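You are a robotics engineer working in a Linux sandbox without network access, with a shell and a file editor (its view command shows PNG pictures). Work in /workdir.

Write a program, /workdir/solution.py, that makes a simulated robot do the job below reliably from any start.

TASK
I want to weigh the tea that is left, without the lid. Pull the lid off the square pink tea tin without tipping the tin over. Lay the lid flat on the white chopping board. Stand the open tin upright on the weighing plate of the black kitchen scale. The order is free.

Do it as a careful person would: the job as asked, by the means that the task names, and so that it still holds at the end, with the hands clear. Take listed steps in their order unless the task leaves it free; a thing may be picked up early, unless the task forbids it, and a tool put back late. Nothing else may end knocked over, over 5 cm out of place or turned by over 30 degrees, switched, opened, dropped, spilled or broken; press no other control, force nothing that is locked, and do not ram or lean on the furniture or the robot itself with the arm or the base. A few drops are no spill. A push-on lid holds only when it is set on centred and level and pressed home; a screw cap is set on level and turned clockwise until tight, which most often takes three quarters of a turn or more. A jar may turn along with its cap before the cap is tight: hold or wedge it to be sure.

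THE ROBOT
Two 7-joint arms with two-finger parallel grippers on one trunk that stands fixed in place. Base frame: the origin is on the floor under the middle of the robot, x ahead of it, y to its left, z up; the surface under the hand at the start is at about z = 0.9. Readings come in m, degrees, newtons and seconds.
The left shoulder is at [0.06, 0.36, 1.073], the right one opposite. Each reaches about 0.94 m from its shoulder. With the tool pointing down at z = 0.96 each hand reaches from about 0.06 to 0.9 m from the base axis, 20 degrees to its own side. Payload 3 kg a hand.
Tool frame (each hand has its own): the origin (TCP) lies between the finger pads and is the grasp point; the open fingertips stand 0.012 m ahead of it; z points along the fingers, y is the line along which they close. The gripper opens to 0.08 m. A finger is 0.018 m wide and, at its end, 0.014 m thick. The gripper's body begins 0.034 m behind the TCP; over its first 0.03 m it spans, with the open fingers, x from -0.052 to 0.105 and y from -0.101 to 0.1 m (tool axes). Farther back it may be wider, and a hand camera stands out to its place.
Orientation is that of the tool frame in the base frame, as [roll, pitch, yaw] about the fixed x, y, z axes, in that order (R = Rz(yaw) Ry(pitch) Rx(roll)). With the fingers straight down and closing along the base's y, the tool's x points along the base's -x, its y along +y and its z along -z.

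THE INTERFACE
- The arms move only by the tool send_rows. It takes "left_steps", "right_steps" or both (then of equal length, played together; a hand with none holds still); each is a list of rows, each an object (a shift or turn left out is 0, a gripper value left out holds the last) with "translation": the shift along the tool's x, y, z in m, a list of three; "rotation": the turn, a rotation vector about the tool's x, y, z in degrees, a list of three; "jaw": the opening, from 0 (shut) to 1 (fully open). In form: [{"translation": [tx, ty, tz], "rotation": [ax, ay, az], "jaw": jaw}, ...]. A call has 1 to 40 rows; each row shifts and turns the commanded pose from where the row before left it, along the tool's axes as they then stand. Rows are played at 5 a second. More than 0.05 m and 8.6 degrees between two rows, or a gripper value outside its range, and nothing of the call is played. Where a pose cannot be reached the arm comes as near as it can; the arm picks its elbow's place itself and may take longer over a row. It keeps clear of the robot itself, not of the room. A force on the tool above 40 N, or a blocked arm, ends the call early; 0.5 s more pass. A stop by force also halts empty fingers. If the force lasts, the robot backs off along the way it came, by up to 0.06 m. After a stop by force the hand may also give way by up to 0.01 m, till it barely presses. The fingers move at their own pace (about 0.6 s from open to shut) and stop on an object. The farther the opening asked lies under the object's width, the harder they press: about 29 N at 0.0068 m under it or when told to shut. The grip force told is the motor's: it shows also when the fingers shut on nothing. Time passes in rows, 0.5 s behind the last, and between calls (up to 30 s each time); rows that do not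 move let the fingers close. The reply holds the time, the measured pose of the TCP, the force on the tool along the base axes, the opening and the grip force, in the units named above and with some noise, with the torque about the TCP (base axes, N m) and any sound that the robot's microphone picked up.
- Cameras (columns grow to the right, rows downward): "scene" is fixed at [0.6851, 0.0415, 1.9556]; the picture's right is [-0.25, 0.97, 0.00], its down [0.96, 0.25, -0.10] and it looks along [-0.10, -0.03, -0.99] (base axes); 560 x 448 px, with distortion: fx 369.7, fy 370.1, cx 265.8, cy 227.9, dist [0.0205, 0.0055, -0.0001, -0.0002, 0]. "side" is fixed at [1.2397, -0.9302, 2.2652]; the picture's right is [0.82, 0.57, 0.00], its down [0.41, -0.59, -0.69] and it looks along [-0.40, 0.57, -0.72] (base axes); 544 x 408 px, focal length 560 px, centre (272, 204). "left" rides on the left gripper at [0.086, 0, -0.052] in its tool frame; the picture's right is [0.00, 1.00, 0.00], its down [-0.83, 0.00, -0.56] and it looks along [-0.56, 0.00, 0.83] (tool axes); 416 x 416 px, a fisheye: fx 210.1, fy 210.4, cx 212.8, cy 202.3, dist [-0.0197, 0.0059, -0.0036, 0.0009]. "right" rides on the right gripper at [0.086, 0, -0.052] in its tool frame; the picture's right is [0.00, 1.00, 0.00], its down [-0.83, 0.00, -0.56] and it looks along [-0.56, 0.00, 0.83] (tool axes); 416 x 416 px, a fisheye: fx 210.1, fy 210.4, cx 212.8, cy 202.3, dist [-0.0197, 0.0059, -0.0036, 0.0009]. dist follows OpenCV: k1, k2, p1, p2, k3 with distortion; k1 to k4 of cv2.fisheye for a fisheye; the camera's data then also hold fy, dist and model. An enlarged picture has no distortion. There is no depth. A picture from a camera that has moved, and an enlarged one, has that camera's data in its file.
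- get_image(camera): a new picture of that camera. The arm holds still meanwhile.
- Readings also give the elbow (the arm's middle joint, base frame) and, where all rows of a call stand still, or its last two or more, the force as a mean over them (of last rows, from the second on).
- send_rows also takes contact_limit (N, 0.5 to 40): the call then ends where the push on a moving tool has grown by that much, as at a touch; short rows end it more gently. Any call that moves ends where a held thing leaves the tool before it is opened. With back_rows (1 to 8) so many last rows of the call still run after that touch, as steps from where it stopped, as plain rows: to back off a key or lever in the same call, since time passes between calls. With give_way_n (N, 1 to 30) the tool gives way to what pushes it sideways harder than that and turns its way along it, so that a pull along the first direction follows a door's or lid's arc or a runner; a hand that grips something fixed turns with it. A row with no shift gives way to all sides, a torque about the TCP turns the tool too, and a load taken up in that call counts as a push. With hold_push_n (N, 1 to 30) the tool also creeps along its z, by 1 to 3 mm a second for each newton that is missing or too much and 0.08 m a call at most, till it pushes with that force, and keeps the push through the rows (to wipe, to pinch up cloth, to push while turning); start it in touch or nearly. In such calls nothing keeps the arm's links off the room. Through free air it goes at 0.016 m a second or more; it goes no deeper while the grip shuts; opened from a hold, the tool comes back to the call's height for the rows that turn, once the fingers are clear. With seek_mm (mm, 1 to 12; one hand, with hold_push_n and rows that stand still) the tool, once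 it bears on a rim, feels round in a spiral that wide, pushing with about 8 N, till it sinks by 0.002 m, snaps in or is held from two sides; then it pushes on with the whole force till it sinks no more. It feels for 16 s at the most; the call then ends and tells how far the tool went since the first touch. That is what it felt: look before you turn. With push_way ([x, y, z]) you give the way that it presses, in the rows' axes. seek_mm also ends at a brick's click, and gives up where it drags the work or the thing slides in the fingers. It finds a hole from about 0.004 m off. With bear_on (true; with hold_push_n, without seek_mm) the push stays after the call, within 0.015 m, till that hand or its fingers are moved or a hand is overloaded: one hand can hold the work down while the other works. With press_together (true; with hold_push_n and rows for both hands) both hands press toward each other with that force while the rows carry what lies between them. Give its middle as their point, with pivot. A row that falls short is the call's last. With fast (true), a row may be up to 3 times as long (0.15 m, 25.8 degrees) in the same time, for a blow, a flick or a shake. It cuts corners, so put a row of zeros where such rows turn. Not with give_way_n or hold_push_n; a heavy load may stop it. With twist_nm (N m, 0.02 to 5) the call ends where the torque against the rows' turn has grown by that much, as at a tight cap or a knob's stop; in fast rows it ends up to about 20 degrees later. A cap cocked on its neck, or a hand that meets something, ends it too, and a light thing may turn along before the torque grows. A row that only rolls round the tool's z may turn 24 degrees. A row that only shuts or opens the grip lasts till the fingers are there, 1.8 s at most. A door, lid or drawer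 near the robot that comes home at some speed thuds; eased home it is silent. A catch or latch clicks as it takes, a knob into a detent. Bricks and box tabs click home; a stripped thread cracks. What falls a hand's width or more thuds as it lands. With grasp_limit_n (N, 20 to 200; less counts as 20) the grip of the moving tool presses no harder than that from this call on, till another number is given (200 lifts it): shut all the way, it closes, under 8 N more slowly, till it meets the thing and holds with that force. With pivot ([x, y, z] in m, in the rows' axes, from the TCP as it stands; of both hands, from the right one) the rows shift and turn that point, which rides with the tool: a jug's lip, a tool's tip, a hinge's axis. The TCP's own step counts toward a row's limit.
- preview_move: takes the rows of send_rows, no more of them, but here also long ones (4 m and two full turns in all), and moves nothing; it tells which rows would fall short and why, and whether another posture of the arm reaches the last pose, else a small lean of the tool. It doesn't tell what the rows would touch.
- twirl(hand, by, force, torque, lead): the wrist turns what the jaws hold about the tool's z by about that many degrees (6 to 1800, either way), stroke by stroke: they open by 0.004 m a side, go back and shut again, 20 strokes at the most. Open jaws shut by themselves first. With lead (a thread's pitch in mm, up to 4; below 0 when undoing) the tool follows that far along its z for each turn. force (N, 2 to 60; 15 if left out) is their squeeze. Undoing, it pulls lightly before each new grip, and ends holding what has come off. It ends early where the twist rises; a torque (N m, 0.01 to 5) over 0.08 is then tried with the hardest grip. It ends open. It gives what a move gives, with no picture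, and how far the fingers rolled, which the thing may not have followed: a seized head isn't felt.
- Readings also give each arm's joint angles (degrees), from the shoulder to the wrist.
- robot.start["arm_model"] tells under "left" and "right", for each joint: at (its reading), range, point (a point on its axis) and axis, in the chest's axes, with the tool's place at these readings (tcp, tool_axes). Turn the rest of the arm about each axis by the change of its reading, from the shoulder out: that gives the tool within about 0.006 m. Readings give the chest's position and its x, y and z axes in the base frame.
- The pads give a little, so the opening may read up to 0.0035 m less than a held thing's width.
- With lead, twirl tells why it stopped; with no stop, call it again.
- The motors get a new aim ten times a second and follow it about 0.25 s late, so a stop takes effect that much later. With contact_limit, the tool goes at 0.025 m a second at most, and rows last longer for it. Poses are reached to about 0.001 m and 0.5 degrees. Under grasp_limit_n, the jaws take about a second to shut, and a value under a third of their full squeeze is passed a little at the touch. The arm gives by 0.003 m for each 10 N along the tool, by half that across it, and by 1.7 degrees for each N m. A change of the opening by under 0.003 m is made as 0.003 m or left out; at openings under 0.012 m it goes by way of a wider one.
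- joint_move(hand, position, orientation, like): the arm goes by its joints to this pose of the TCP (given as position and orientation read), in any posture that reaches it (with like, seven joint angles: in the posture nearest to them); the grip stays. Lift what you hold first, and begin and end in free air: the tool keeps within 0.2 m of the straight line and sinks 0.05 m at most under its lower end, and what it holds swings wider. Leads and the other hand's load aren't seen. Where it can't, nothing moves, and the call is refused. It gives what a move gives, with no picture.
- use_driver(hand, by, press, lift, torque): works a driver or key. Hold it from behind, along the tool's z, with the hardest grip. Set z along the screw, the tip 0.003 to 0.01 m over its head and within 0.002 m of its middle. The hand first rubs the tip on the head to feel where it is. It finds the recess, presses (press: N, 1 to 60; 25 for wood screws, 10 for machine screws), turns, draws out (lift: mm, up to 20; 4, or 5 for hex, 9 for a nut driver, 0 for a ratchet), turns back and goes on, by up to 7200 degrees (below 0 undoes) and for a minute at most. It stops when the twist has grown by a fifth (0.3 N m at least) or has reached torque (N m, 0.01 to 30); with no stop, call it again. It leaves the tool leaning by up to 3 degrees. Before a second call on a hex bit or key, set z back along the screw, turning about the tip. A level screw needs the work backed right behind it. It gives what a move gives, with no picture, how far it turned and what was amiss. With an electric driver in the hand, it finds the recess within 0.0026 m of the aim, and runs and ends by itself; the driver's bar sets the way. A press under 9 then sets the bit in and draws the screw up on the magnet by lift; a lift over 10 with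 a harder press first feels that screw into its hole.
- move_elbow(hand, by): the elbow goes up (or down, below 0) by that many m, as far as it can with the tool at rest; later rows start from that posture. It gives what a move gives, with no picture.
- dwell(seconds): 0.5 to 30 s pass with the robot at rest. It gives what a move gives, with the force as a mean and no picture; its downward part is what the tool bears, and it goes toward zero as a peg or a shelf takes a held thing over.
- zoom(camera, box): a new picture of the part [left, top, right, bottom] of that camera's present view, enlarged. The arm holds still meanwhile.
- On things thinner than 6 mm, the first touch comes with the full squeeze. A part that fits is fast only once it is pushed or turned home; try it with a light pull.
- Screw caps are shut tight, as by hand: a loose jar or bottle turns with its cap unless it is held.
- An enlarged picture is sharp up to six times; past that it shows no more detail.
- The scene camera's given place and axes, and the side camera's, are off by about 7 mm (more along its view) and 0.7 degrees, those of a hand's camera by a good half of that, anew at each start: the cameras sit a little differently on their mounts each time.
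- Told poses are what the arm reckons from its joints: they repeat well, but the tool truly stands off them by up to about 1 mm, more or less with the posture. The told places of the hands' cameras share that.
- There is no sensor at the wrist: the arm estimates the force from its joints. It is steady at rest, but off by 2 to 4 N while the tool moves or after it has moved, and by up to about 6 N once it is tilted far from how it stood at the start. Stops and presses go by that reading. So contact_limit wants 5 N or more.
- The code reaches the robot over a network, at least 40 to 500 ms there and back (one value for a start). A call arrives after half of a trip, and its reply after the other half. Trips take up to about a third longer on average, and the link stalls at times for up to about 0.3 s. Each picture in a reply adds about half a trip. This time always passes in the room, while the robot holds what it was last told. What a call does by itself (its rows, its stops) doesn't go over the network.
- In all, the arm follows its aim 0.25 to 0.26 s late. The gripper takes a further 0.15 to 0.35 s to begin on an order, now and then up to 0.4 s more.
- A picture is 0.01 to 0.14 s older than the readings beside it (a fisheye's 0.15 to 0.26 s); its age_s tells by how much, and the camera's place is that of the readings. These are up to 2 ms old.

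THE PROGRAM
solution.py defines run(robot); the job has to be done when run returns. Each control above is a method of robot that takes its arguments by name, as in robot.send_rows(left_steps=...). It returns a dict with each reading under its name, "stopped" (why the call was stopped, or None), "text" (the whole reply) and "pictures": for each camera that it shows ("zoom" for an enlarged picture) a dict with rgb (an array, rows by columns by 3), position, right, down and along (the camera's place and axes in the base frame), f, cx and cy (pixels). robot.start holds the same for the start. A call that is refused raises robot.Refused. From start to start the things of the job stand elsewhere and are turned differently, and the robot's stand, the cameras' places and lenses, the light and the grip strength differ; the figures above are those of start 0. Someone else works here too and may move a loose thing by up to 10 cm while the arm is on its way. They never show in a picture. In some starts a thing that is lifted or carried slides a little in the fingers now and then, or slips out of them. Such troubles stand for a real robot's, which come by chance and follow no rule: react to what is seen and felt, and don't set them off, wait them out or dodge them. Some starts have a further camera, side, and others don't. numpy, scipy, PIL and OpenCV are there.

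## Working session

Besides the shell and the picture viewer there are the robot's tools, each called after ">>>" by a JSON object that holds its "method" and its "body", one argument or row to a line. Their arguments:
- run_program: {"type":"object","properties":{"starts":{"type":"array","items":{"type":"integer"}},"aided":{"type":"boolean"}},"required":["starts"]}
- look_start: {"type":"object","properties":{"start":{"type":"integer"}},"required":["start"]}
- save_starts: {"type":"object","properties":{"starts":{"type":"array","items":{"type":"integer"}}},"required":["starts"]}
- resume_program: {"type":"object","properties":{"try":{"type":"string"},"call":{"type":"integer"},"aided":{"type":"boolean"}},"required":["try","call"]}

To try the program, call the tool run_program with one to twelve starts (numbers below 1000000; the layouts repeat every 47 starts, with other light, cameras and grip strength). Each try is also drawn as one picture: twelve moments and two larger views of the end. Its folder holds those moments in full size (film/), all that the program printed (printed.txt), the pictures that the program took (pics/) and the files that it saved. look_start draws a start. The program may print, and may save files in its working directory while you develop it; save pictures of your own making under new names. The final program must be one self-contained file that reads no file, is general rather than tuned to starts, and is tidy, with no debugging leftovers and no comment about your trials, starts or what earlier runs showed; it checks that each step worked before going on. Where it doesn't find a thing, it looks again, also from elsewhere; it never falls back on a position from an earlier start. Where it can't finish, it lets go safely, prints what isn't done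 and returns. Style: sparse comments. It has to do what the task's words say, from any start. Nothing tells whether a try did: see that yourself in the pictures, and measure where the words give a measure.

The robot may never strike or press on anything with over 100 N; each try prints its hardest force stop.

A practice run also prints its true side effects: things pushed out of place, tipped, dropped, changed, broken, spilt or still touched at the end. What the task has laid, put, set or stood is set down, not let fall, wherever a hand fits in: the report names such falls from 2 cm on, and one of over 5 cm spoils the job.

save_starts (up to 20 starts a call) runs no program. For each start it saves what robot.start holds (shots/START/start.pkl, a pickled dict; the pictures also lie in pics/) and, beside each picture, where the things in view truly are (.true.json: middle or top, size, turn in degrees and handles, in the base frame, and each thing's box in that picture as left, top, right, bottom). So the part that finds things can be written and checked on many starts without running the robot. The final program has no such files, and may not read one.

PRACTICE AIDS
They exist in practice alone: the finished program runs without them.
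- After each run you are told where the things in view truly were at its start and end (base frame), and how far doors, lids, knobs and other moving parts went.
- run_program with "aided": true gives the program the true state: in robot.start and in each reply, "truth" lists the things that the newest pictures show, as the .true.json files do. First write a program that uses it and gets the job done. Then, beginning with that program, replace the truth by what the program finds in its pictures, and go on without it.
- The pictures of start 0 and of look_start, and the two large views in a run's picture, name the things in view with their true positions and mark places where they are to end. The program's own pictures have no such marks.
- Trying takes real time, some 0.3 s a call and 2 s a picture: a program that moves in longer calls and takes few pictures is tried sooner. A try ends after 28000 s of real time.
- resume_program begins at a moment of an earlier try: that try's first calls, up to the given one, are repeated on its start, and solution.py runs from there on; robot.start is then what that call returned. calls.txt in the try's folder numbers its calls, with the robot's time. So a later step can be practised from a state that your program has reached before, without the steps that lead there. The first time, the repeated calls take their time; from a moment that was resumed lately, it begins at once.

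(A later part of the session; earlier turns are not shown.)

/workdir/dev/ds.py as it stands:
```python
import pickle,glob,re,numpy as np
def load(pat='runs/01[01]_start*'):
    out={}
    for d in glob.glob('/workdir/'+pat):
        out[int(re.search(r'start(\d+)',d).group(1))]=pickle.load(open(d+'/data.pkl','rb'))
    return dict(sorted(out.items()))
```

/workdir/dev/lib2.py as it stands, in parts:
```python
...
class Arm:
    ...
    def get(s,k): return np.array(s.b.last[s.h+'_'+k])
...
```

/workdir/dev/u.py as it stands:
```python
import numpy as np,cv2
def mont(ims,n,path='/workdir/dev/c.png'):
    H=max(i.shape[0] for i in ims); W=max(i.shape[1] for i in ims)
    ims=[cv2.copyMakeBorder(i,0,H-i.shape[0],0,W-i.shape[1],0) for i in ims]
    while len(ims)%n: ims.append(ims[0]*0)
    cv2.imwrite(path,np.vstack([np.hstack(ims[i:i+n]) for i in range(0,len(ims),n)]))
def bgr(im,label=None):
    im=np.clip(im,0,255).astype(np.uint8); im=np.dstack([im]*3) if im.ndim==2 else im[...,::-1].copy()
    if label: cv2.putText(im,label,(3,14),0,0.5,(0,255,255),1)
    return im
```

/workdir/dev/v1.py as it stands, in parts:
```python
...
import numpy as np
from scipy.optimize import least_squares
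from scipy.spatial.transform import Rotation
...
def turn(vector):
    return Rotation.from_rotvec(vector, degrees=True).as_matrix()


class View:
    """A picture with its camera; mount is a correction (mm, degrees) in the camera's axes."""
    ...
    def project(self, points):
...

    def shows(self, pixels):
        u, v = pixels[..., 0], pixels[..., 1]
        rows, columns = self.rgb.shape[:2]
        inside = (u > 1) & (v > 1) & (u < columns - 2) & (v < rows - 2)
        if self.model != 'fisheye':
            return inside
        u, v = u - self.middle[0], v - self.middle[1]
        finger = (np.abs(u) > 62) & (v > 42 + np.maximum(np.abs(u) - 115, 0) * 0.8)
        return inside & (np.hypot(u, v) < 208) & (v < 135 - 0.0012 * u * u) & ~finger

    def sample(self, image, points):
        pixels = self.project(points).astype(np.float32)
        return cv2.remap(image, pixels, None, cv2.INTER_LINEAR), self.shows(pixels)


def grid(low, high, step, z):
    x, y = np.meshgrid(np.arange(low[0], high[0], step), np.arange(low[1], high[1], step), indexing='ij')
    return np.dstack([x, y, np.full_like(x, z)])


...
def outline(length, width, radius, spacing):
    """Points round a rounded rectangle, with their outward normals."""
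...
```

View /workdir/dev/c.png

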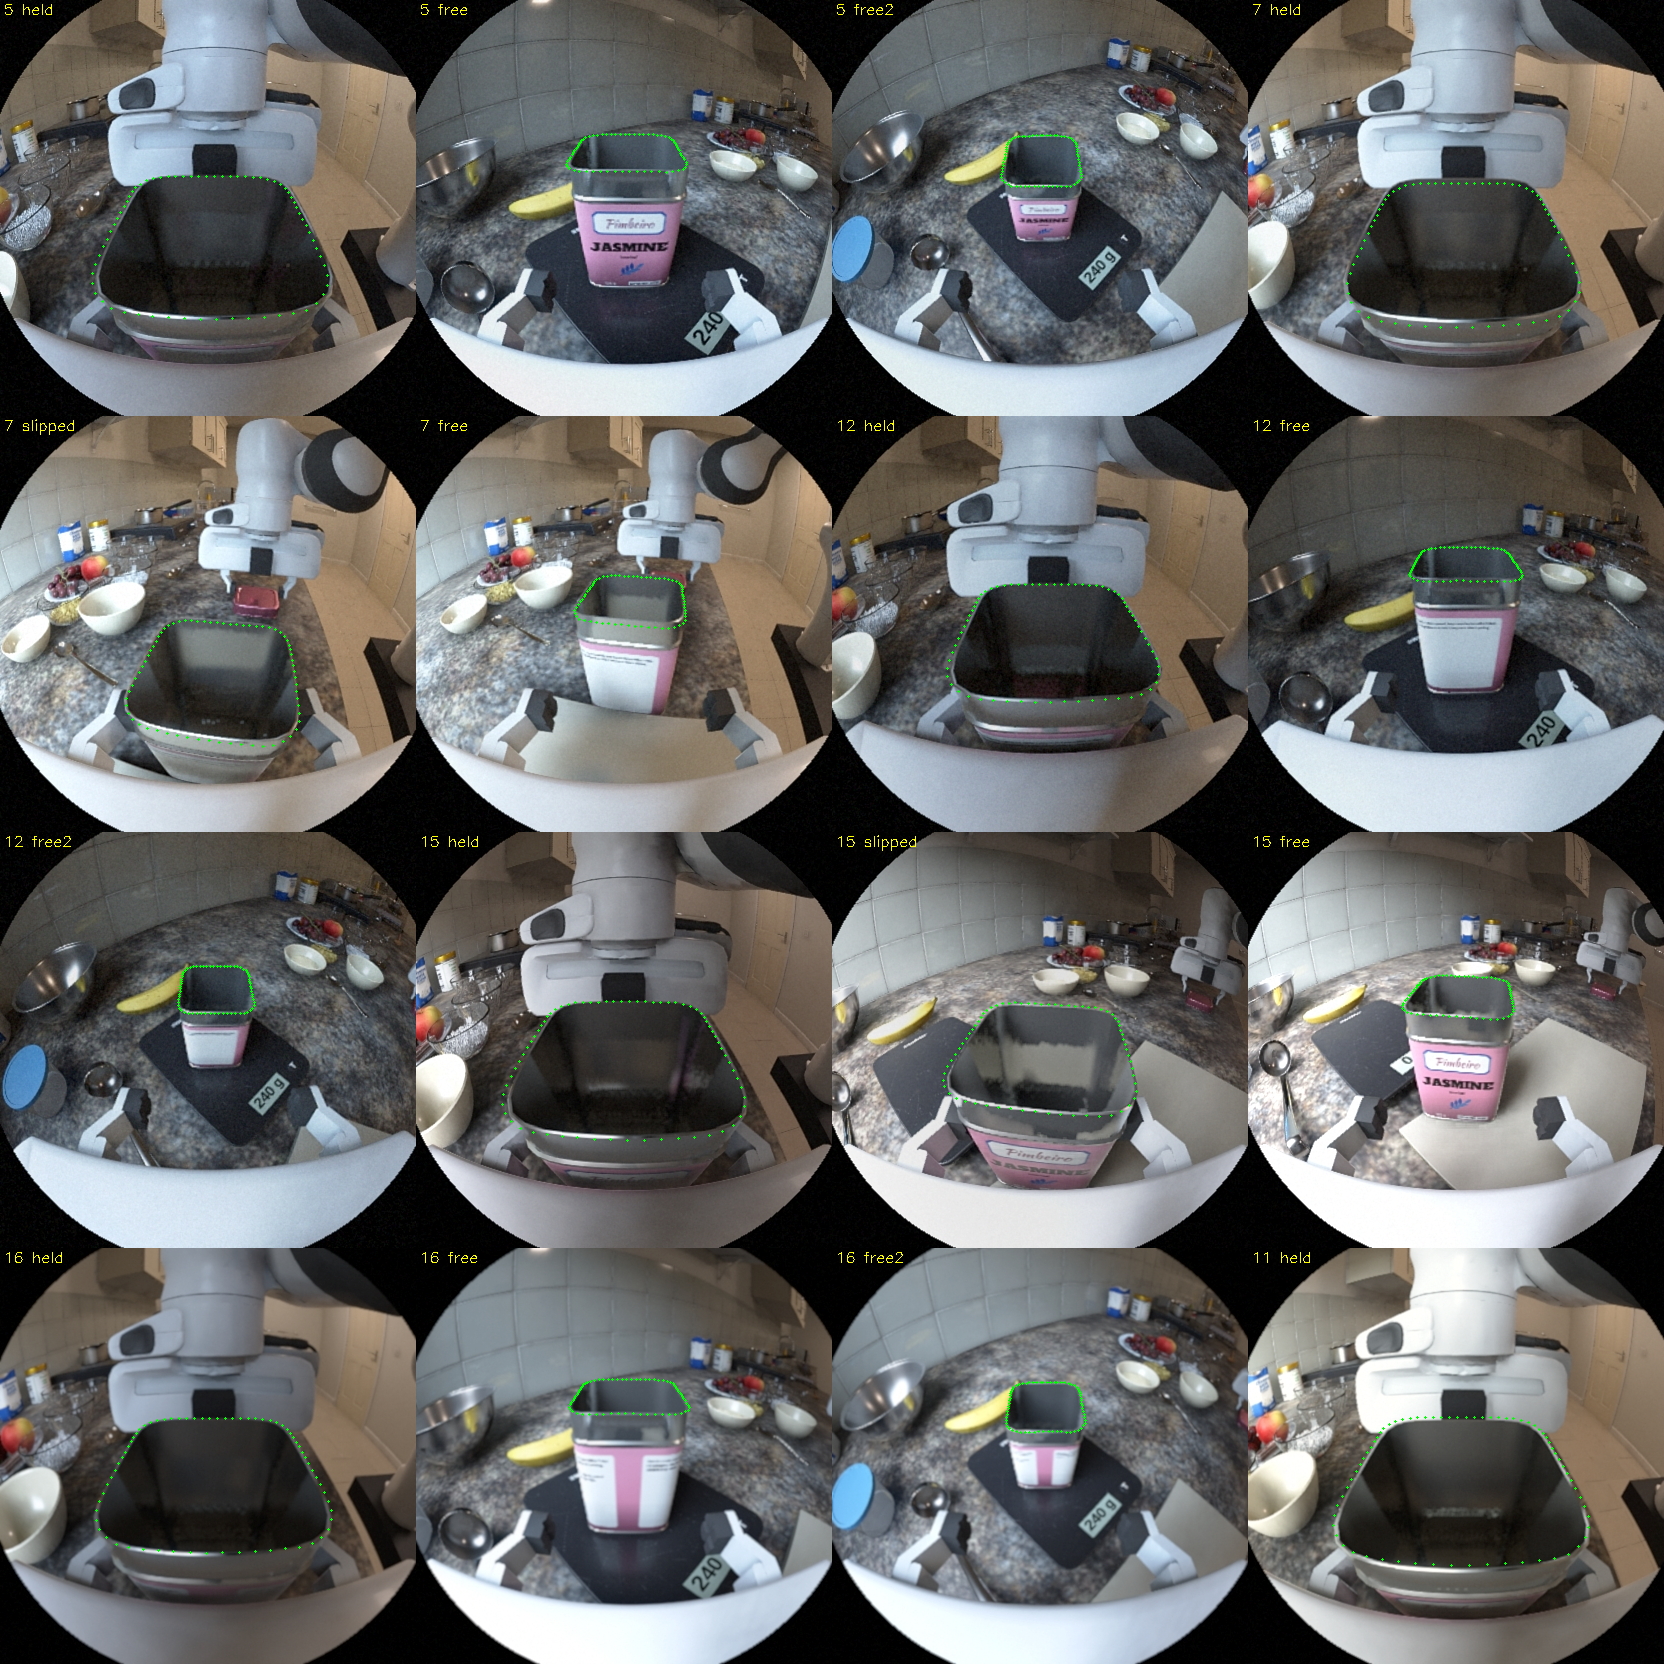

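```bash
cd /workdir && cat > dev/v2.py <<'E'
from collections import namedtuple
from v1 import *

Shape = namedtuple('Shape', 'length width radius shade step')
Found = namedtuple('Found', 'centre yaw score')


def pinkness(rgb):
    return (rgb[..., 0] + rgb[..., 2] - 2 * rgb[..., 1]) / (rgb.sum(2) + 60)


def lightness(rgb):
    return np.log(rgb.mean(2) + 12) / 3


def darkness(rgb):
    return -lightness(rgb)


LID = Shape(0.075, 0.075, 0.015, pinkness, 0.002)
BOARD = Shape(0.30, 0.20, 0.002, lightness, 0.003)
SCALE = Shape(0.22, 0.17, 0.018, darkness, 0.003)


def slopes(image, blur):
    image = cv2.GaussianBlur(image, (0, 0), blur)
    return np.gradient(image, axis=0) + 1j * np.gradient(image, axis=1)


def find_shape(view, shape, z, low, high, yaws):
    """The best place for a flat shape at height z; the score is the share of its outline that shows."""
    margin = np.hypot(shape.length, shape.width) / 2 + shape.step
    points = grid(np.subtract(low, margin), np.add(high, margin), shape.step, z)
    plan, seen = view.sample(shape.shade(view.rgb), points)
    slope = slopes(plan, 1.0)
    field = fft.fft2(seen * slope / np.hypot(np.abs(slope), 0.008), [fft.next_fast_len(n) for n in plan.shape])
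    rim, normals = outline(*shape[:3], shape.step)
    edge = int(margin / shape.step)
    best = Found(None, 0, -1)
    for yaw in yaws:
        spin = turn([0, 0, yaw]).T
        kernel = np.zeros_like(field)
        cells = np.round(rim @ spin / shape.step).astype(int)
        np.add.at(kernel, (cells[:, 0], cells[:, 1]), -normals @ spin @ [1, 1j, 0] / len(rim))
        score = fft.ifft2(field * fft.fft2(kernel).conj()).real
        score = score[edge:plan.shape[0] - edge, edge:plan.shape[1] - edge]
        i, j = np.unravel_index(score.argmax(), score.shape)
        if score[i, j] > best.score:
            best = Found(points[i + edge, j + edge], yaw, score[i, j])
    return best


def measure_lid(view, lid):
    """Fits the lid's outline closely; its apparent size gives its height."""
    centre, yaw = lid.centre, lid.yaw
    pink = view.rgb @ np.float32([1, -2, 1])
    for reach in (0.008, 0.004, 0.003, 0.003):
        rim, normals = [a @ turn([0, 0, yaw]).T for a in outline(*LID[:3], 0.002)]
        offsets = np.linspace(-reach, reach, 41)
        across, seen = view.sample(pink, centre + rim[:, None] + offsets[:, None] * normals[:, None])
        fall = -gaussian_filter(across, 1.5, order=(0, 1), mode=('wrap', 'nearest'))
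        weight = np.maximum(fall - 0.6 * fall.max(1, keepdims=True), 0) + 1e-9
        seen = seen.all(1)
        gaps = (weight @ offsets / weight.sum(1))[seen]
        terms = np.column_stack([normals[:, :2], np.cross(rim, normals)[:, 2], np.ones(len(rim))])[seen]
        fit = least_squares(lambda p: 1000 * (terms @ p - gaps), np.zeros(4), loss='cauchy', f_scale=reach * 130)
        dx, dy, spin, growth = fit.x
        centre = view.place + (centre + [dx, dy, 0] - view.place) / (1 + 2 * growth / LID.width)
        yaw += np.degrees(spin)
    return Found(centre, yaw, np.sum(np.abs(fit.fun) < 0.8) / len(rim))
E
sed -i 's/^from scipy.optimize import least_squares/from scipy import fft\nfrom scipy.ndimage import gaussian_filter\nfrom scipy.optimize import least_squares/' dev/v1.py
cat > dev/t5.py <<'E'
from ds import *
from v2 import *
import pickle,time
np.set_printoptions(precision=1,suppress=True,linewidth=200)
D=load(); M=pickle.load(open('dev/mounts.pkl','rb'))
def w(a,p): return (a+p/2)%p-p/2
for s,d in D.items():
    out=f'{s:2d}'; t=time.time()
    for x in d:
        if x['cam']!='right' or x['tag'] not in('start','s1','s2','toplow'): continue
        v=View(x['pic'],M[s,'right']); L=x['known']['lid']; c=np.array(L['centre'])+[0,0,0.009]
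        f=find_shape(v,LID,c[2],(0.35,-0.6),(0.8,0.4),range(0,90,6))
        out+=f" | {x['tag']} {f.score:.2f} {(f.centre-c)[:2]*1000}"
        if x['tag'] in('s2','toplow'):
            g=measure_lid(v,f); out+=f" fine {g.score:.2f} {x['right'][1].T@(g.centre-c)*1000} {w(g.yaw-L['yaw'],90):.1f}"
    print(out,round(time.time()-t,1))
E
python3 dev/t5.py
```

```text
 5 | start 0.88 [-6. -4.] | s1 0.63 [-18. -18.] | s2 0.99 [-2. -0.] fine 0.97 [-1.6  0.7 -2.3] 1.0 | toplow 0.98 [-2. -2.] fine 0.85 [ 0.9  1.1 -0.6] -0.3 0.5
 6 | start 0.96 [-3.  1.] | s1 0.91 [-1. -5.] | s2 0.99 [1. 1.] fine 1.00 [-0.4 -0.4 -3.4] -0.1 0.3
 7 | start 0.93 [-7. -0.] | s1 0.91 [-7. -0.] | s2 0.99 [-1. -2.] fine 0.97 [ 1.5  0.6 -2.2] 0.4 0.3
 8 | start 0.84 [-7. -0.] | s1 0.90 [-7.  4.] | s2 0.99 [-1.  2.] fine 0.99 [-1.4  0.6 -2.4] 0.6 | toplow 0.96 [-0. -3.] fine 0.74 [ 0.4  0.7 -1.9] -2.3 0.5
 9 | start 0.97 [-3. -3.] | s1 0.91 [-1. -7.] | s2 0.98 [-1. -1.] fine 1.00 [ 1.2  1.2 -2.4] -0.7 0.3
10 | start 0.91 [-8. -1.] | s1 0.97 [-4. -1.] | s2 0.99 [-2. -1.] fine 1.00 [ 2.  -0.1 -2.8] -0.2 | toplow 0.94 [-2. -5.] fine 0.76 [ 0.9  3.1 11.1] 0.8 0.5
11 | start 0.73 [-17.   1.] | s1 0.86 [-5.  3.] | s2 0.99 [1. 1.] fine 0.99 [-0.6 -1.  -2.5] 0.4 0.3
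12 | start 0.90 [-4. -3.] | s1 0.53 [ 218. -203.] | s2 0.99 [-2.  1.] fine 1.00 [-1.3  0.8 -1.7] 0.0 | toplow 0.96 [-3. -2.] fine 0.78 [-1.6  3.9 10.1] 0.9 0.5
13 | start 0.92 [-3. -4.] | s1 0.93 [-1. -6.] | s2 0.99 [-1. -2.] fine 0.96 [ 1.6  1.4 -2.4] -0.5 | toplow 0.94 [-2. -4.] fine 0.83 [-0.1  2.4  9.8] -0.2 0.3
14 | start 0.90 [-8.  3.] | s1 0.93 [-8.  3.] | s2 0.99 [-2. -1.] fine 1.00 [ 1.2  1.2 -2.5] 0.4 | toplow 0.27 [262. 431.] fine 0.54 [-440.1 -276.5   11. ] -44.2 0.3
15 | start 0.91 [-6. -1.] | s1 0.90 [-6. -5.] | s2 0.99 [-0. -1.] fine 0.87 [ 0.3  0.2 -0.3] -0.1 0.2
16 | start 0.97 [-3.  2.] | s1 0.93 [3. 4.] | s2 0.99 [-1. -0.] fine 1.00 [-1.1 -0.  -1.1] 0.0 | toplow 0.96 [ 1. -3.] fine 0.79 [-1.   2.1 10.9] 0.2 0.3
17 | start 0.91 [3. 4.] | s1 0.73 [ -9. -14.] | s2 0.99 [1. 2.] fine 1.00 [-1.8  0.  -3.6] 0.9 0.2
19 | start 0.70 [ 1. -7.] | s1 0.70 [-31. -67.] | s2 0.99 [-1. -1.] fine 0.89 [ 1.  -0.7 -2.7] 0.0 0.2
```

```bash
cd /workdir && cat > dev/t6.py <<'E'
from ds import *
from v2 import *
import pickle,time
np.set_printoptions(precision=0,suppress=True,linewidth=200)
D=load(); M=pickle.load(open('dev/mounts.pkl','rb'))
def w(a,p): return (a+p/2)%p-p/2
for name,sh,z,lo,hi in (('chopping board',BOARD,0.912,(0.38,-0.15),(0.8,0.5)),('kitchen scale',SCALE,0.918,(0.6,-0.1),(1.05,0.45))):
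  for s,d in D.items():
    out=f'{s:2d}'; t=time.time()
    for x in d:
        if (x['cam'],x['tag']) not in(('left','start'),('left','s1'),('left','s2'),('scene','start'),('scene','near'),('scene','clear')): continue
        v=View(x['pic'],M.get((s,x['cam']),np.zeros(6))); L=d[-1]['known'][name]; c=np.array(L['centre'])
        f=find_shape(v,sh,z,lo,hi,range(0,180,3))
        e=(f.centre-c)[:2]*1000
        out+=f"|{x['cam'][0]}{x['tag'][:2]} {f.score:.2f} "+(f"{e[0]:3.0f},{e[1]:3.0f},{w(f.yaw-L['yaw']-(90 if sh is SCALE else 0),180):2.0f}" if np.abs(e).max()<40 else ' XXXXXXXXX')
    print(out,round(time.time()-t,1))
E
python3 dev/t6.py
```

```text
 5|sst 0.97  15,  5,-2|lst 0.97  -0,  2, 1|ls1 0.41  XXXXXXXXX|ls2 0.97  -0,  2, 1|sne 0.76  18,  5,-2|sne 0.97  15,  5,-2|sne 0.98  15,  5,-2|scl 0.97  15,  5,-2 0.9
 6|sst 0.99  -5, 23, 0|lst 0.99   1,  2, 0|ls1 0.41  XXXXXXXXX|ls2 0.75   1,  2, 0 0.4
 7|sst 0.82   5,-11, 1|lst 0.97  -1, -8,-2|ls1 0.46  XXXXXXXXX|ls2 0.92  -1, -8,-2 0.4
 8|sst 0.64   8,-14, 2|lst 0.96   2,  1,-1|ls1 0.52   2,  1,-1|ls2 0.80  -1,  1,-1|sne 0.54   8,-11,-1|sne 0.62   8,-14,-1|sne 0.66   5,-14, 2|scl 0.96   5,-11,-1 0.8
 9|sst 0.96  -3, -7, 0|lst 0.89  -0,  2, 0|ls1 0.41  -0, -1, 0|ls2 0.98  -3, -1, 0 0.4
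10|sst 0.97  -2,  8, 0|lst 0.95   1,  2, 0|ls1 0.49   1, -1, 0|ls2 0.90  -2, -1, 0|sne 0.71   1,  8, 0|sne 0.70  -2,  5, 0|sne 0.86   1,  5, 0|scl 0.98  -2,  8, 0 0.9
11|sst 0.97  13, -4, 1|lst 0.91   1, -1, 1|ls1 0.58   1, -1, 1|ls2 0.78   1, -1, 1|sne 0.61  16, -4,-2 0.5
12|sst 0.86   1,  2, 1|lst 0.98   1,  2, 1|ls1 0.44  XXXXXXXXX|ls2 0.98   1,  2, 1|sne 0.53  XXXXXXXXX|sne 0.68   1,  5, 1|sne 0.74   1,  2, 1|scl 0.97   1,  2, 1 0.9
13|sst 0.98  -8,  2, 0|lst 0.92  -2, -1, 0|ls1 0.44  XXXXXXXXX|ls2 0.98   1, -1, 0|sne 0.62 -11, -1, 0|sne 0.69  -8, -1, 0|sne 0.84 -11, -1, 0|scl 0.98  -8,  2, 0 1.0
14|sst 0.96 -10,  4, 0|lst 0.98  -4,  1, 0|ls1 0.46  XXXXXXXXX|ls2 0.75  -4, -2, 0|sne 0.75  -7,  4, 0|sne 0.75 -10,  4, 0|sne 0.94 -10,  4, 0|scl 0.96 -10,  4, 0 0.9
15|sst 0.92  -6, 14,-1|lst 0.91  -0, -1,-1|ls1 0.47  -0, -1,-1|ls2 0.90  -0,  2,-1|sne 0.71  -6, 14,-1 0.6
16|sst 0.81   3,  9, 1|lst 0.96  -0, -0, 1|ls1 0.43  XXXXXXXXX|ls2 0.96  -0,  3,-2|sne 0.61   3, 15,-2|sne 0.62   3, 15,-2|sne 0.54  XXXXXXXXX|scl 0.97  -0, 12, 1 1.0
17|sst 0.57  XXXXXXXXX|lst 0.93   1,  2, 1|ls1 0.43  XXXXXXXXX|ls2 0.59   1,  2, 1 0.4
19|sst 0.76  -3, -5,-1|lst 0.96  -0,  1, 2|ls1 0.46  -0,  4,-1|ls2 0.91  -0,  1, 2 0.4
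 5|sst 0.54  XXXXXXXXX|lst 0.81  -8, -6, 2|ls1 0.96  -5, -0,-1|ls2 0.69  -8,  3, 2|sne 0.60  XXXXXXXXX|sne 0.50  XXXXXXXXX|sne 0.59  XXXXXXXXX|scl 0.56  19,-15, 5 0.6
 6|sst 0.88  -1, 14,-1|lst 0.61  -7, -4,-1|ls1 0.91  -4,  2,-1|ls2 0.45  XXXXXXXXX 0.3
 7|sst 0.94   5, -7,-1|lst 0.61  XXXXXXXXX|ls1 0.94  -4, -1, 2|ls2 0.47  XXXXXXXXX 0.3
 8|sst 0.91   6,-17, 2|lst 0.78  -9, -5,-1|ls1 0.87  -6,  1,-1|ls2 0.48  XXXXXXXXX|sne 0.91   3,-17, 2|sne 0.84   6,-17,-1|sne 0.63  XXXXXXXXX|scl 0.91   6,-14, 2 0.8
 9|sst 0.87  -8,-14, 2|lst 0.70  -8, -2, 2|ls1 0.95  -5,  1, 2|ls2 0.54  -8,  1, 2 0.3
10|sst 0.89  -1, -2,-1|lst 0.54 -22,-14, 2|ls1 0.96  -4,  1, 2|ls2 0.48  -4,  1, 2|sne 0.89  -1, -2,-1|sne 0.89  -1, -2,-1|sne 0.58  XXXXXXXXX|scl 0.89  -1,  1,-1 0.6
11|sst 0.86  12,-11,-1|lst 0.69 -21, -8,-1|ls1 0.84  -6, -2, 2|ls2 0.43  XXXXXXXXX|sne 0.86  12,-11,-1 0.4
12|sst 0.94  -4,  2, 2|lst 0.73  -4, -1, 2|ls1 0.95  -4,  2, 2|ls2 0.51  -4, -1, 2|sne 0.94  -4,  2, 2|sne 0.84  -1,  2, 2|sne 0.54  XXXXXXXXX|scl 0.92  -4,  2, 2 0.6
13|sst 0.97 -11, -7,-1|lst 0.67  -8,-10,-1|ls1 0.96  -5, -1,-1|ls2 0.64  -5, -1, 2|sne 0.97 -11, -7,-1|sne 0.97  -8, -7,-1|sne 0.68 -14, -4,-4|scl 0.97 -11, -7,-1 0.6
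14|sst 0.70  -1,-10,-4|lst 0.55 -13,-13,-4|ls1 0.95 -10, -1,-1|ls2 0.45  XXXXXXXXX|sne 0.70  -1,-10,-4|sne 0.70  -1,-10,-4|sne 0.62  XXXXXXXXX|scl 0.75  -1,-10,-4 0.7
15|sst 0.83 -10,  8,-1|lst 0.80 -10, -4,-1|ls1 0.96  -7, -1,-1|ls2 0.47  -7, -4, 2|sne 0.83 -10,  8,-1 0.7
16|sst 0.90  -2,  5,-1|lst 0.65  XXXXXXXXX|ls1 0.96  -5, -1,-1|ls2 0.63  -5, -1,-1|sne 0.90   1,  5,-1|sne 0.90   1,  5,-1|sne 0.52 -38,  2,-4|scl 0.90   1,  8, 2 1.1
17|sst 0.91  -4, -5, 2|lst 0.78 -10, -2, 2|ls1 0.94  -4,  1, 2|ls2 0.48  XXXXXXXXX 0.5
19|sst 0.85  -7,-15, 2|lst 0.69 -19, -6, 2|ls1 0.93  -7, -3, 2|ls2 0.65 -10,  3,-1 0.6
```

```bash
cd /workdir && cat > dev/v3.py <<'E'
from v2 import *

TIN_WIDTH, TIN_HEIGHT, BEAD = 0.074, 0.113, 0.094
Tin = namedtuple('Tin', 'foot axes score')


def tin_edges():
    """Points on the open tin's edges: place, tangent, wall normal and kind (0 rim, 1 ring, 2 flank)."""
    ring, normals = outline(0.073, 0.073, 0.015, 0.008)
    along = np.cross([0, 0, 1], normals)
    up = np.tile([0.0, 0.0, 1.0], (len(ring), 1))
    rounded = np.abs(normals).max(1) < 0.99
    parts = [(ring + up * TIN_HEIGHT, along, normals, np.zeros(len(ring)))]
    parts += [[a[::2] for a in (ring + up * z, along, normals, np.ones(len(ring)))] for z in (0.002, BEAD)]
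    parts += [[a[rounded] for a in (ring + up * z, up, normals, np.full(len(ring), 2))] for z in (0.02, 0.05, 0.08)]
    return [np.concatenate(a) for a in zip(*parts)]


def edge_field(view, blur):
    """The direction of the edges at each pixel, with doubled angles so that light and dark count alike."""
    slope = np.dstack([slopes(np.log(view.rgb[..., c] + 15), 0.8) for c in range(3)])
    square = (slope ** 2).mean(2)
    strength = (np.abs(slope) ** 2).mean(2)
    return gaussian_filter(square, blur) / (gaussian_filter(strength, blur) + 0.035 ** 2 / max(blur, 1))


def fit_tin(view, foot, axes, spread, count=3000):
    """Searches round a guess for the pose of the open tin; spread is in m and degrees, in the tin's axes."""
    points, tangents, normals, kind = tin_edges()
    top = np.array([0, 0, TIN_HEIGHT])

    def poses(shifts):
        turned = axes @ turn(shifts[:, 3:])
        return foot + (top + shifts[:, :3]) @ axes.T - turned @ top, turned

    def rate(shifts, field):
        feet, turned = poses(shifts)
        turned = turned.transpose(0, 2, 1)
        places = feet[:, None] + points @ turned
        sight = view.place - places
        facing = np.sum(normals @ turned * sight, 2) / np.linalg.norm(sight, axis=2)
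        weight = np.select([kind == 0, kind == 1], [1, facing > 0.1], np.maximum(1 - np.abs(facing) / 0.3, 0))
        pixels = view.project(places)
        way = (view.project(places + 0.001 * tangents @ turned) - pixels) @ [1j, 1]
        seen = view.shows(pixels, False)
        u, v = np.moveaxis(np.round(pixels * seen[..., None]).astype(int), 2, 0)
        match = -(field[v, u] * way.conj() / way).real
        return np.sum(weight * seen * match, 1) / np.sum(weight * (seen | (kind == 0)), 1)

    random = np.random.default_rng(0)
    shifts = random.normal(size=(count, 6)) * spread
    for blur, keep in ((3, 200), (3, 150), (3, 100), (2, 80), (2, 60), (2, 40), (1, 30), (1, 20), (1, 15), (1, 10)):
        score = rate(shifts, edge_field(view, blur)) - 0.004 * np.sum((shifts / spread) ** 2, 1)
        best = shifts[np.argsort(-score)[:keep]]
        a, b, c = best[random.integers(keep, size=(3, count // 4))]
        shifts = np.vstack([best, a + (b - c) * random.uniform(0, 0.7, (len(a), 1))])
    feet, turned = poses(best[:1])
    return Tin(feet[0], turned[0], score.max())
E
python3 - <<'E'
s=open('/workdir/dev/v1.py').read()
s=s.replace("def shows(self, pixels):","def shows(self, pixels, fingers=True):").replace("finger = (np.abs(u) > 62)","finger = fingers & (np.abs(u) > 62)")
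open('/workdir/dev/v1.py','w').write(s)
E
cat > dev/t7.py <<'E'
from ds import *
from v3 import *
from u import *
import pickle,time,sys
np.set_printoptions(precision=0,suppress=True,linewidth=200)
D=load(); M=pickle.load(open('dev/mounts.pkl','rb'))
def w(a,p): return (a+p/2)%p-p/2
tags=sys.argv[1].split(','); rng=np.random.default_rng(1); bad=[]
for s,d in D.items():
    out=f'{s:2d}'; t=time.time(); n=0
    for x in d:
        if x['cam']!='left' or x['tag'] not in tags: continue
        v=View(x['pic'],M[s,'left']); T=x['known']['tea tin']; p,S=x['left']; n+=1
        if T['tilt']>30: continue
        head=np.degrees(np.arctan2(S[1,2],S[0,2])); A=turn([0,0,head])
        if x['tag'] in('held','slipped','tiltopen'):
            f=fit_tin(v,p+A@[0.014,0,-0.078],A,np.array([.01,.002,.01,3,5,5]))
        else:
            f=fit_tin(v,np.array(T['centre'])-[0,0,0.056]+A@(rng.normal(size=3)*[.012,.006,.005]),A,np.array([.015,.01,.008,6,6,12]))
        e=A.T@(f.foot+f.axes[:,2]*0.0563-T['centre'])*1000; tilt=np.degrees(np.arccos(f.axes[2,2])); yaw=w(np.degrees(np.arctan2(f.axes[1,0],f.axes[0,0]))-T['yaw'],90)
        out+=f"|{x['tag'][:2]} {f.score:.2f} {e[0]:2.0f},{e[1]:2.0f},{e[2]:2.0f} t{tilt:.0f}/{T['tilt']} y{yaw:.0f}"
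        if np.abs(e).max()>4 or abs(tilt-T['tilt'])>4:
            im=bgr(v.rgb,f"{s} {x['tag']} {f.score:.2f}"); P,_,_,k=tin_edges()
            for q in v.project(P@f.axes.T+f.foot): cv2.circle(im,tuple(np.round(q).astype(int)),1,(0,255,0),-1)
            bad.append(im)
    print(out,round((time.time()-t)/max(n,1),1))
if bad: mont(bad[:12],4)
print(len(bad))
E
python3 dev/t7.py held,slipped,tiltopen; python3 dev/t7.py free,free2
```

```text
 5|he 0.93  0,-2, 0 t1/0 y1|he 0.81 -1,-1,-1 t1/0 y1|he 0.86 -2,-1,-0 t1/0 y1|he 0.89 -3,-1, 0 t2/0 y-1|he 0.82 -0,-1,-1 t0/0 y0|ti 0.72 -1,-0,-0 t5/5 y1 0.8
 6|he 0.93 -1,-1,-1 t0/0 y-0|sl 0.76 -4,-1, 0 t4/0 y-2 0.8
 7|he 0.93 -1,-0, 3 t1/0 y0|sl 0.84  1, 1, 1 t1/0 y2 0.8
 8|he 0.87 -1, 0,-1 t1/0 y2|he 0.81  0,-1,-1 t1/0 y0|he 0.81  1,-0,-1 t0/0 y-0|he 0.79 -0, 1,-0 t1/0 y0|he 0.77  1, 0,-1 t0/0 y1|ti 0.75 -1, 1,-0 t6/5 y1 0.8
 9 0.0
10|he 0.88 -1,-0,-0 t2/0 y1|he 0.85 -1, 1,-0 t1/0 y1|he 0.82 -2, 1, 0 t1/0 y0|he 0.85 -2, 2,-0 t2/0 y-1|he 0.86 -0, 1,-0 t1/0 y-1|ti 0.81 -2, 1,-0 t5/5 y0 0.8
11|he 0.94 -1,-1,-1 t1/0 y-0|he 0.86 -0, 1,-1 t2/0 y1|he 0.85 -1,-0,-2 t1/0 y1|sl 0.91  0,-0,-3 t0/0 y2 0.9
12|he 0.83 -1,-1,-0 t1/0 y2|he 0.73 -2,-1,-1 t1/0 y2|he 0.71  1,-1,-1 t1/0 y0|he 0.75  0, 0,-0 t1/0 y-1|he 0.73  0, 1,-0 t2/0 y-1|ti 0.75  0, 0, 1 t4/4 y1 0.9
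13|he 0.87  1,-1,-0 t1/0 y-2|he 0.77  0,-1,-1 t0/0 y2|he 0.77  0,-1,-1 t0/0 y1|he 0.82 -0,-1,-1 t0/0 y2|he 0.80 -1, 0,-1 t1/0 y0|ti 0.78 -1, 0,-0 t5/5 y1 0.8
14|he 0.91  1,-0,-1 t1/0 y0|he 0.83 -0,-1,-1 t1/0 y-1|he 0.85 -2,-1, 0 t1/0 y-2|he 0.87 -1, 0, 0 t1/0 y-0|he 0.86 -1, 1, 0 t1/0 y-0|ti 0.79 -2,-1, 0 t5/5 y-2 0.8
15|he 0.91  0,-2,-1 t1/0 y2|he 0.81  1,-1,-1 t1/0 y-0|he 0.80 -2,-1,-1 t1/0 y1|sl 0.83 -2,-1,-1 t2/0 y1 0.9
16|he 0.88 -2,-0,-0 t2/0 y-1|he 0.83 -0, 0,-2 t0/0 y-0|he 0.78  0, 1,-2 t1/0 y1|he 0.81  0, 1,-1 t0/0 y1|he 0.83  0, 1,-2 t0/0 y1|ti 0.76 -0, 1,-2 t3/3 y-0 0.9
17 0.0
19 0.0
1
 5|fr 0.76  0,-1, 0 t1/0 y2|fr 0.86 -2, 0,-1 t3/0 y3|fr 0.64 -8, 4,11 t16/20 y10|fr 0.67 -5, 0, 2 t21/20 y6 0.8
 6|fr 0.84  0,-0,-3 t1/0 y1 0.7
 7|fr 0.73  4, 1, 1 t0/0 y0 0.7
 8|fr 0.78  1, 0,-0 t0/0 y-1|fr 0.82  3, 0,-2 t1/0 y-2|fr 0.64 -6,-5, 3 t17/20 y13|fr 0.65  2, 1,-2 t21/20 y7 0.8
 9 0.0
10|fr 0.78  2, 1,-0 t0/0 y-2|fr 0.84  0, 2,-3 t2/0 y1|fr 0.71 -25,-6, 6 t21/20 y6|fr 0.73 -1, 1, 0 t20/20 y2 0.9
11|fr 0.83  2, 1,-3 t1/0 y1 0.9
12|fr 0.73  6, 1,-0 t1/0 y2|fr 0.83  8, 0,-6 t0/0 y-0|fr 0.56 -13, 2,13 t12/20 y-0|fr 0.65 -2, 2, 1 t22/20 y1 0.9
13|fr 0.72  3,-0,-0 t1/0 y-1|fr 0.82  1, 1,-2 t2/0 y1|fr 0.73 -17,-15,14 t21/21 y-2|fr 0.50  2, 0,-5 t12/21 y-1 0.7
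14|fr 0.85  1, 1, 1 t1/0 y1|fr 0.85 -1, 1,-0 t3/0 y2 0.3
15|fr 0.81  1,-1,-1 t1/0 y1 0.7
16|fr 0.75 -1, 1,-1 t1/0 y-1|fr 0.85  1, 1,-3 t2/0 y0|fr 0.68 -8, 2,10 t21/20 y-1|fr 0.62  4, 3,-5 t19/20 y0 0.7
17 0.0
19 0.0
11
```

View /workdir/dev/c.png

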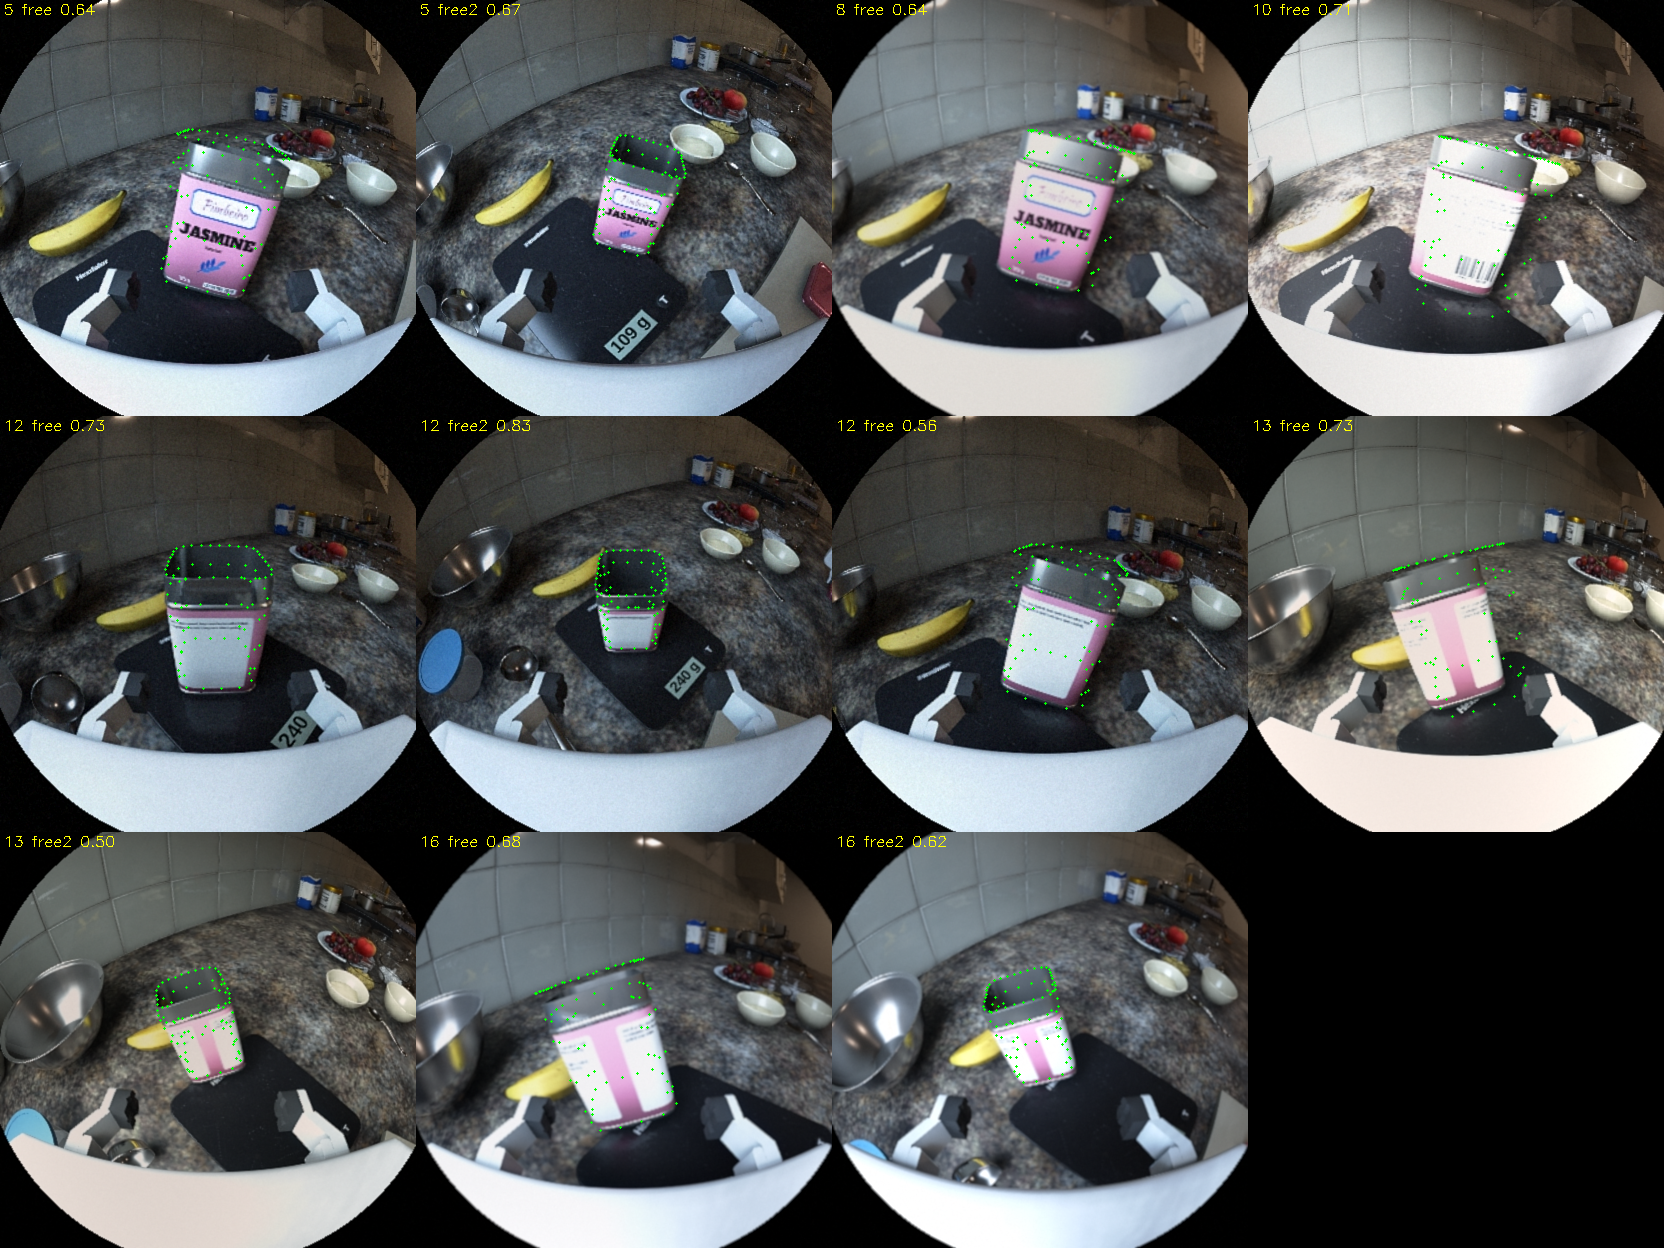

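```bash
cd /workdir && grep -c "heard: pop" runs/01[01]_*/log.txt | tr '\n' ' ' | sed 's/runs\///g; s/\/log.txt//g'; echo; python3 - <<'E'
s=open('/workdir/dev/v3.py').read()
s=s.replace("def fit_tin(view, foot","def fit_tin(views, foot").replace("def rate(shifts, field):","def rate(shifts, view, field):")
s=s.replace("score = rate(shifts, edge_field(view, blur)) - 0.004","score = np.mean([rate(shifts, v, edge_field(v, blur)) for v in views], 0) - 0.004")
open('/workdir/dev/v3.py','w').write(s)
E
cat > dev/t8.py <<'E'
from ds import *
from v3 import *
from u import *
import pickle,time,sys
np.set_printoptions(precision=0,suppress=True,linewidth=200)
D=load(); M=pickle.load(open('dev/mounts.pkl','rb'))
def w(a,p): return (a+p/2)%p-p/2
rng=np.random.default_rng(1); bad=[]
def rep(f,T,A):
    e=A.T@(f.foot+f.axes[:,2]*0.0563-T['centre'])*1000; tilt=np.degrees(np.arccos(f.axes[2,2])); yaw=w(np.degrees(np.arctan2(f.axes[1,0],f.axes[0,0]))-T['yaw'],90)
    return f" {f.score:.2f} {e[0]:2.0f},{e[1]:2.0f},{e[2]:2.0f} t{tilt:.0f}/{T['tilt']} y{yaw:.0f}"
for s,d in D.items():
    out=f'{s:2d}'
    for i,x in enumerate(d):
        if x['cam']!='left': continue
        v=View(x['pic'],M[s,'left']); T=x['known'].get('tea tin'); p,S=x['left']
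        head=np.degrees(np.arctan2(S[1,2],S[0,2])); A=turn([0,0,head])
        if x['tag']=='pulled':
            out+='|pu'+rep(fit_tin([v],p+A@[0.009,0,-0.071],A,np.array([.003,.001,.003,1,2,2]),800),T,A)
        if x['tag']=='pre':
            out+='|pre'+rep(fit_tin([v],p+A@[0.09,0,-0.071],A,np.array([.003,.003,.003,1,2,2]),800),T,A)
        if x['tag']=='free2' and T['tilt']<30:
            V=[v,View(d[i-1]['pic'],M[s,'left'])]
            f=fit_tin(V,np.array(T['centre'])-[0,0,0.056]+A@(rng.normal(size=3)*[.012,.006,.005]),A,np.array([.02,.02,.008,9,9,15]),6000)
            out+='|fr'+rep(f,T,A)
            g=find_shape(v,SCALE,0.918,(0.6,-0.1),(1.05,0.45),range(-30,31,3)); out+=f" sc {g.score:.2f} {(g.centre-x['known']['kitchen scale']['centre'])[:2]*1000}"
    print(out)
E
python3 dev/t8.py
```

```text
010_start5:1 010_start6:1 011_start10:1 011_start11:1 011_start12:1 011_start13:1 011_start14:1 011_start15:1 011_start16:1 011_start17:1 011_start19:0 011_start7:1 011_start8:1 011_start9:0 
 5|pre 0.74 -1,-0, 3 t1/0 y-1|pu 0.17 -2,-2, 3 t3/0 y-0|fr 0.80 -1,-1, 1 t1/0 y3 sc 0.73 [40.  3.]|fr 0.63 -2, 2, 0 t21/20 y3 sc 0.48 [  55. -246.]
 6|pre 0.82 -0,-0, 1 t1/0 y1|pu 0.40 -5,-1,-4 t4/0 y-1
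 7|pre 0.74 -0, 1, 6 t0/0 y-1|pu 0.17  1,-0, 3 t2/0 y0
 8|pre 0.73 -2, 0, 2 t1/0 y-1|pu 0.48 -2, 1,-1 t2/0 y-2|fr 0.79  2, 1,-1 t0/0 y-1 sc 0.68 [ 3. -2.]|fr 0.67 -1, 1, 2 t19/20 y7 sc 0.53 [ 3. -5.]
 9
10|pre 0.76  0,-0, 3 t1/0 y0|pu 0.38 -7, 2,-5 t6/0 y-1|fr 0.80 -1, 1,-0 t1/0 y-1 sc 0.70 [2. 1.]|fr 0.69 -2, 1, 1 t21/20 y-1 sc 0.48 [  53. -248.]
11|pre 0.72 -4, 1, 2 t0/0 y-1|pu 0.17  3, 0, 3 t1/0 y-0
12|pre 0.73  2,-1, 2 t1/0 y-2|pu 0.40 -5,-0,-1 t4/0 y1|fr 0.74  0, 1, 1 t0/0 y2 sc 0.72 [ 2. -1.]|fr 0.60 -2, 0, 1 t20/20 y-2 sc 0.49 [-1. -4.]
13|pre 0.74  2, 0, 2 t0/0 y1|pu 0.34 -5,-1,-5 t6/0 y-0|fr 0.73  1, 0,-0 t0/0 y0 sc 0.71 [40.  5.]|fr 0.64 -1,-1, 1 t22/21 y-0 sc 0.42 [  7. -13.]
14|pre 0.77 -1, 0, 4 t0/0 y0|pu 0.24 -3, 1,-7 t4/0 y-4|fr 0.83  0, 1, 0 t1/0 y1 sc 0.72 [-1. -1.]
15|pre 0.74  1, 0, 2 t1/0 y-0|pu 0.36 -3, 0,-2 t4/0 y-1
16|pre 0.73  1, 1, 2 t0/0 y1|pu 0.29 -5,-1,-3 t4/0 y1|fr 0.79 -1, 1,-1 t2/0 y-0 sc 0.70 [1. 2.]|fr 0.60 -4,-1, 3 t23/20 y-2 sc 0.55 [-2. -1.]
17|pre 0.74 -1, 0, 3 t1/0 y2|pu 0.21 -3,-1, 4 t1/0 y0
19
```

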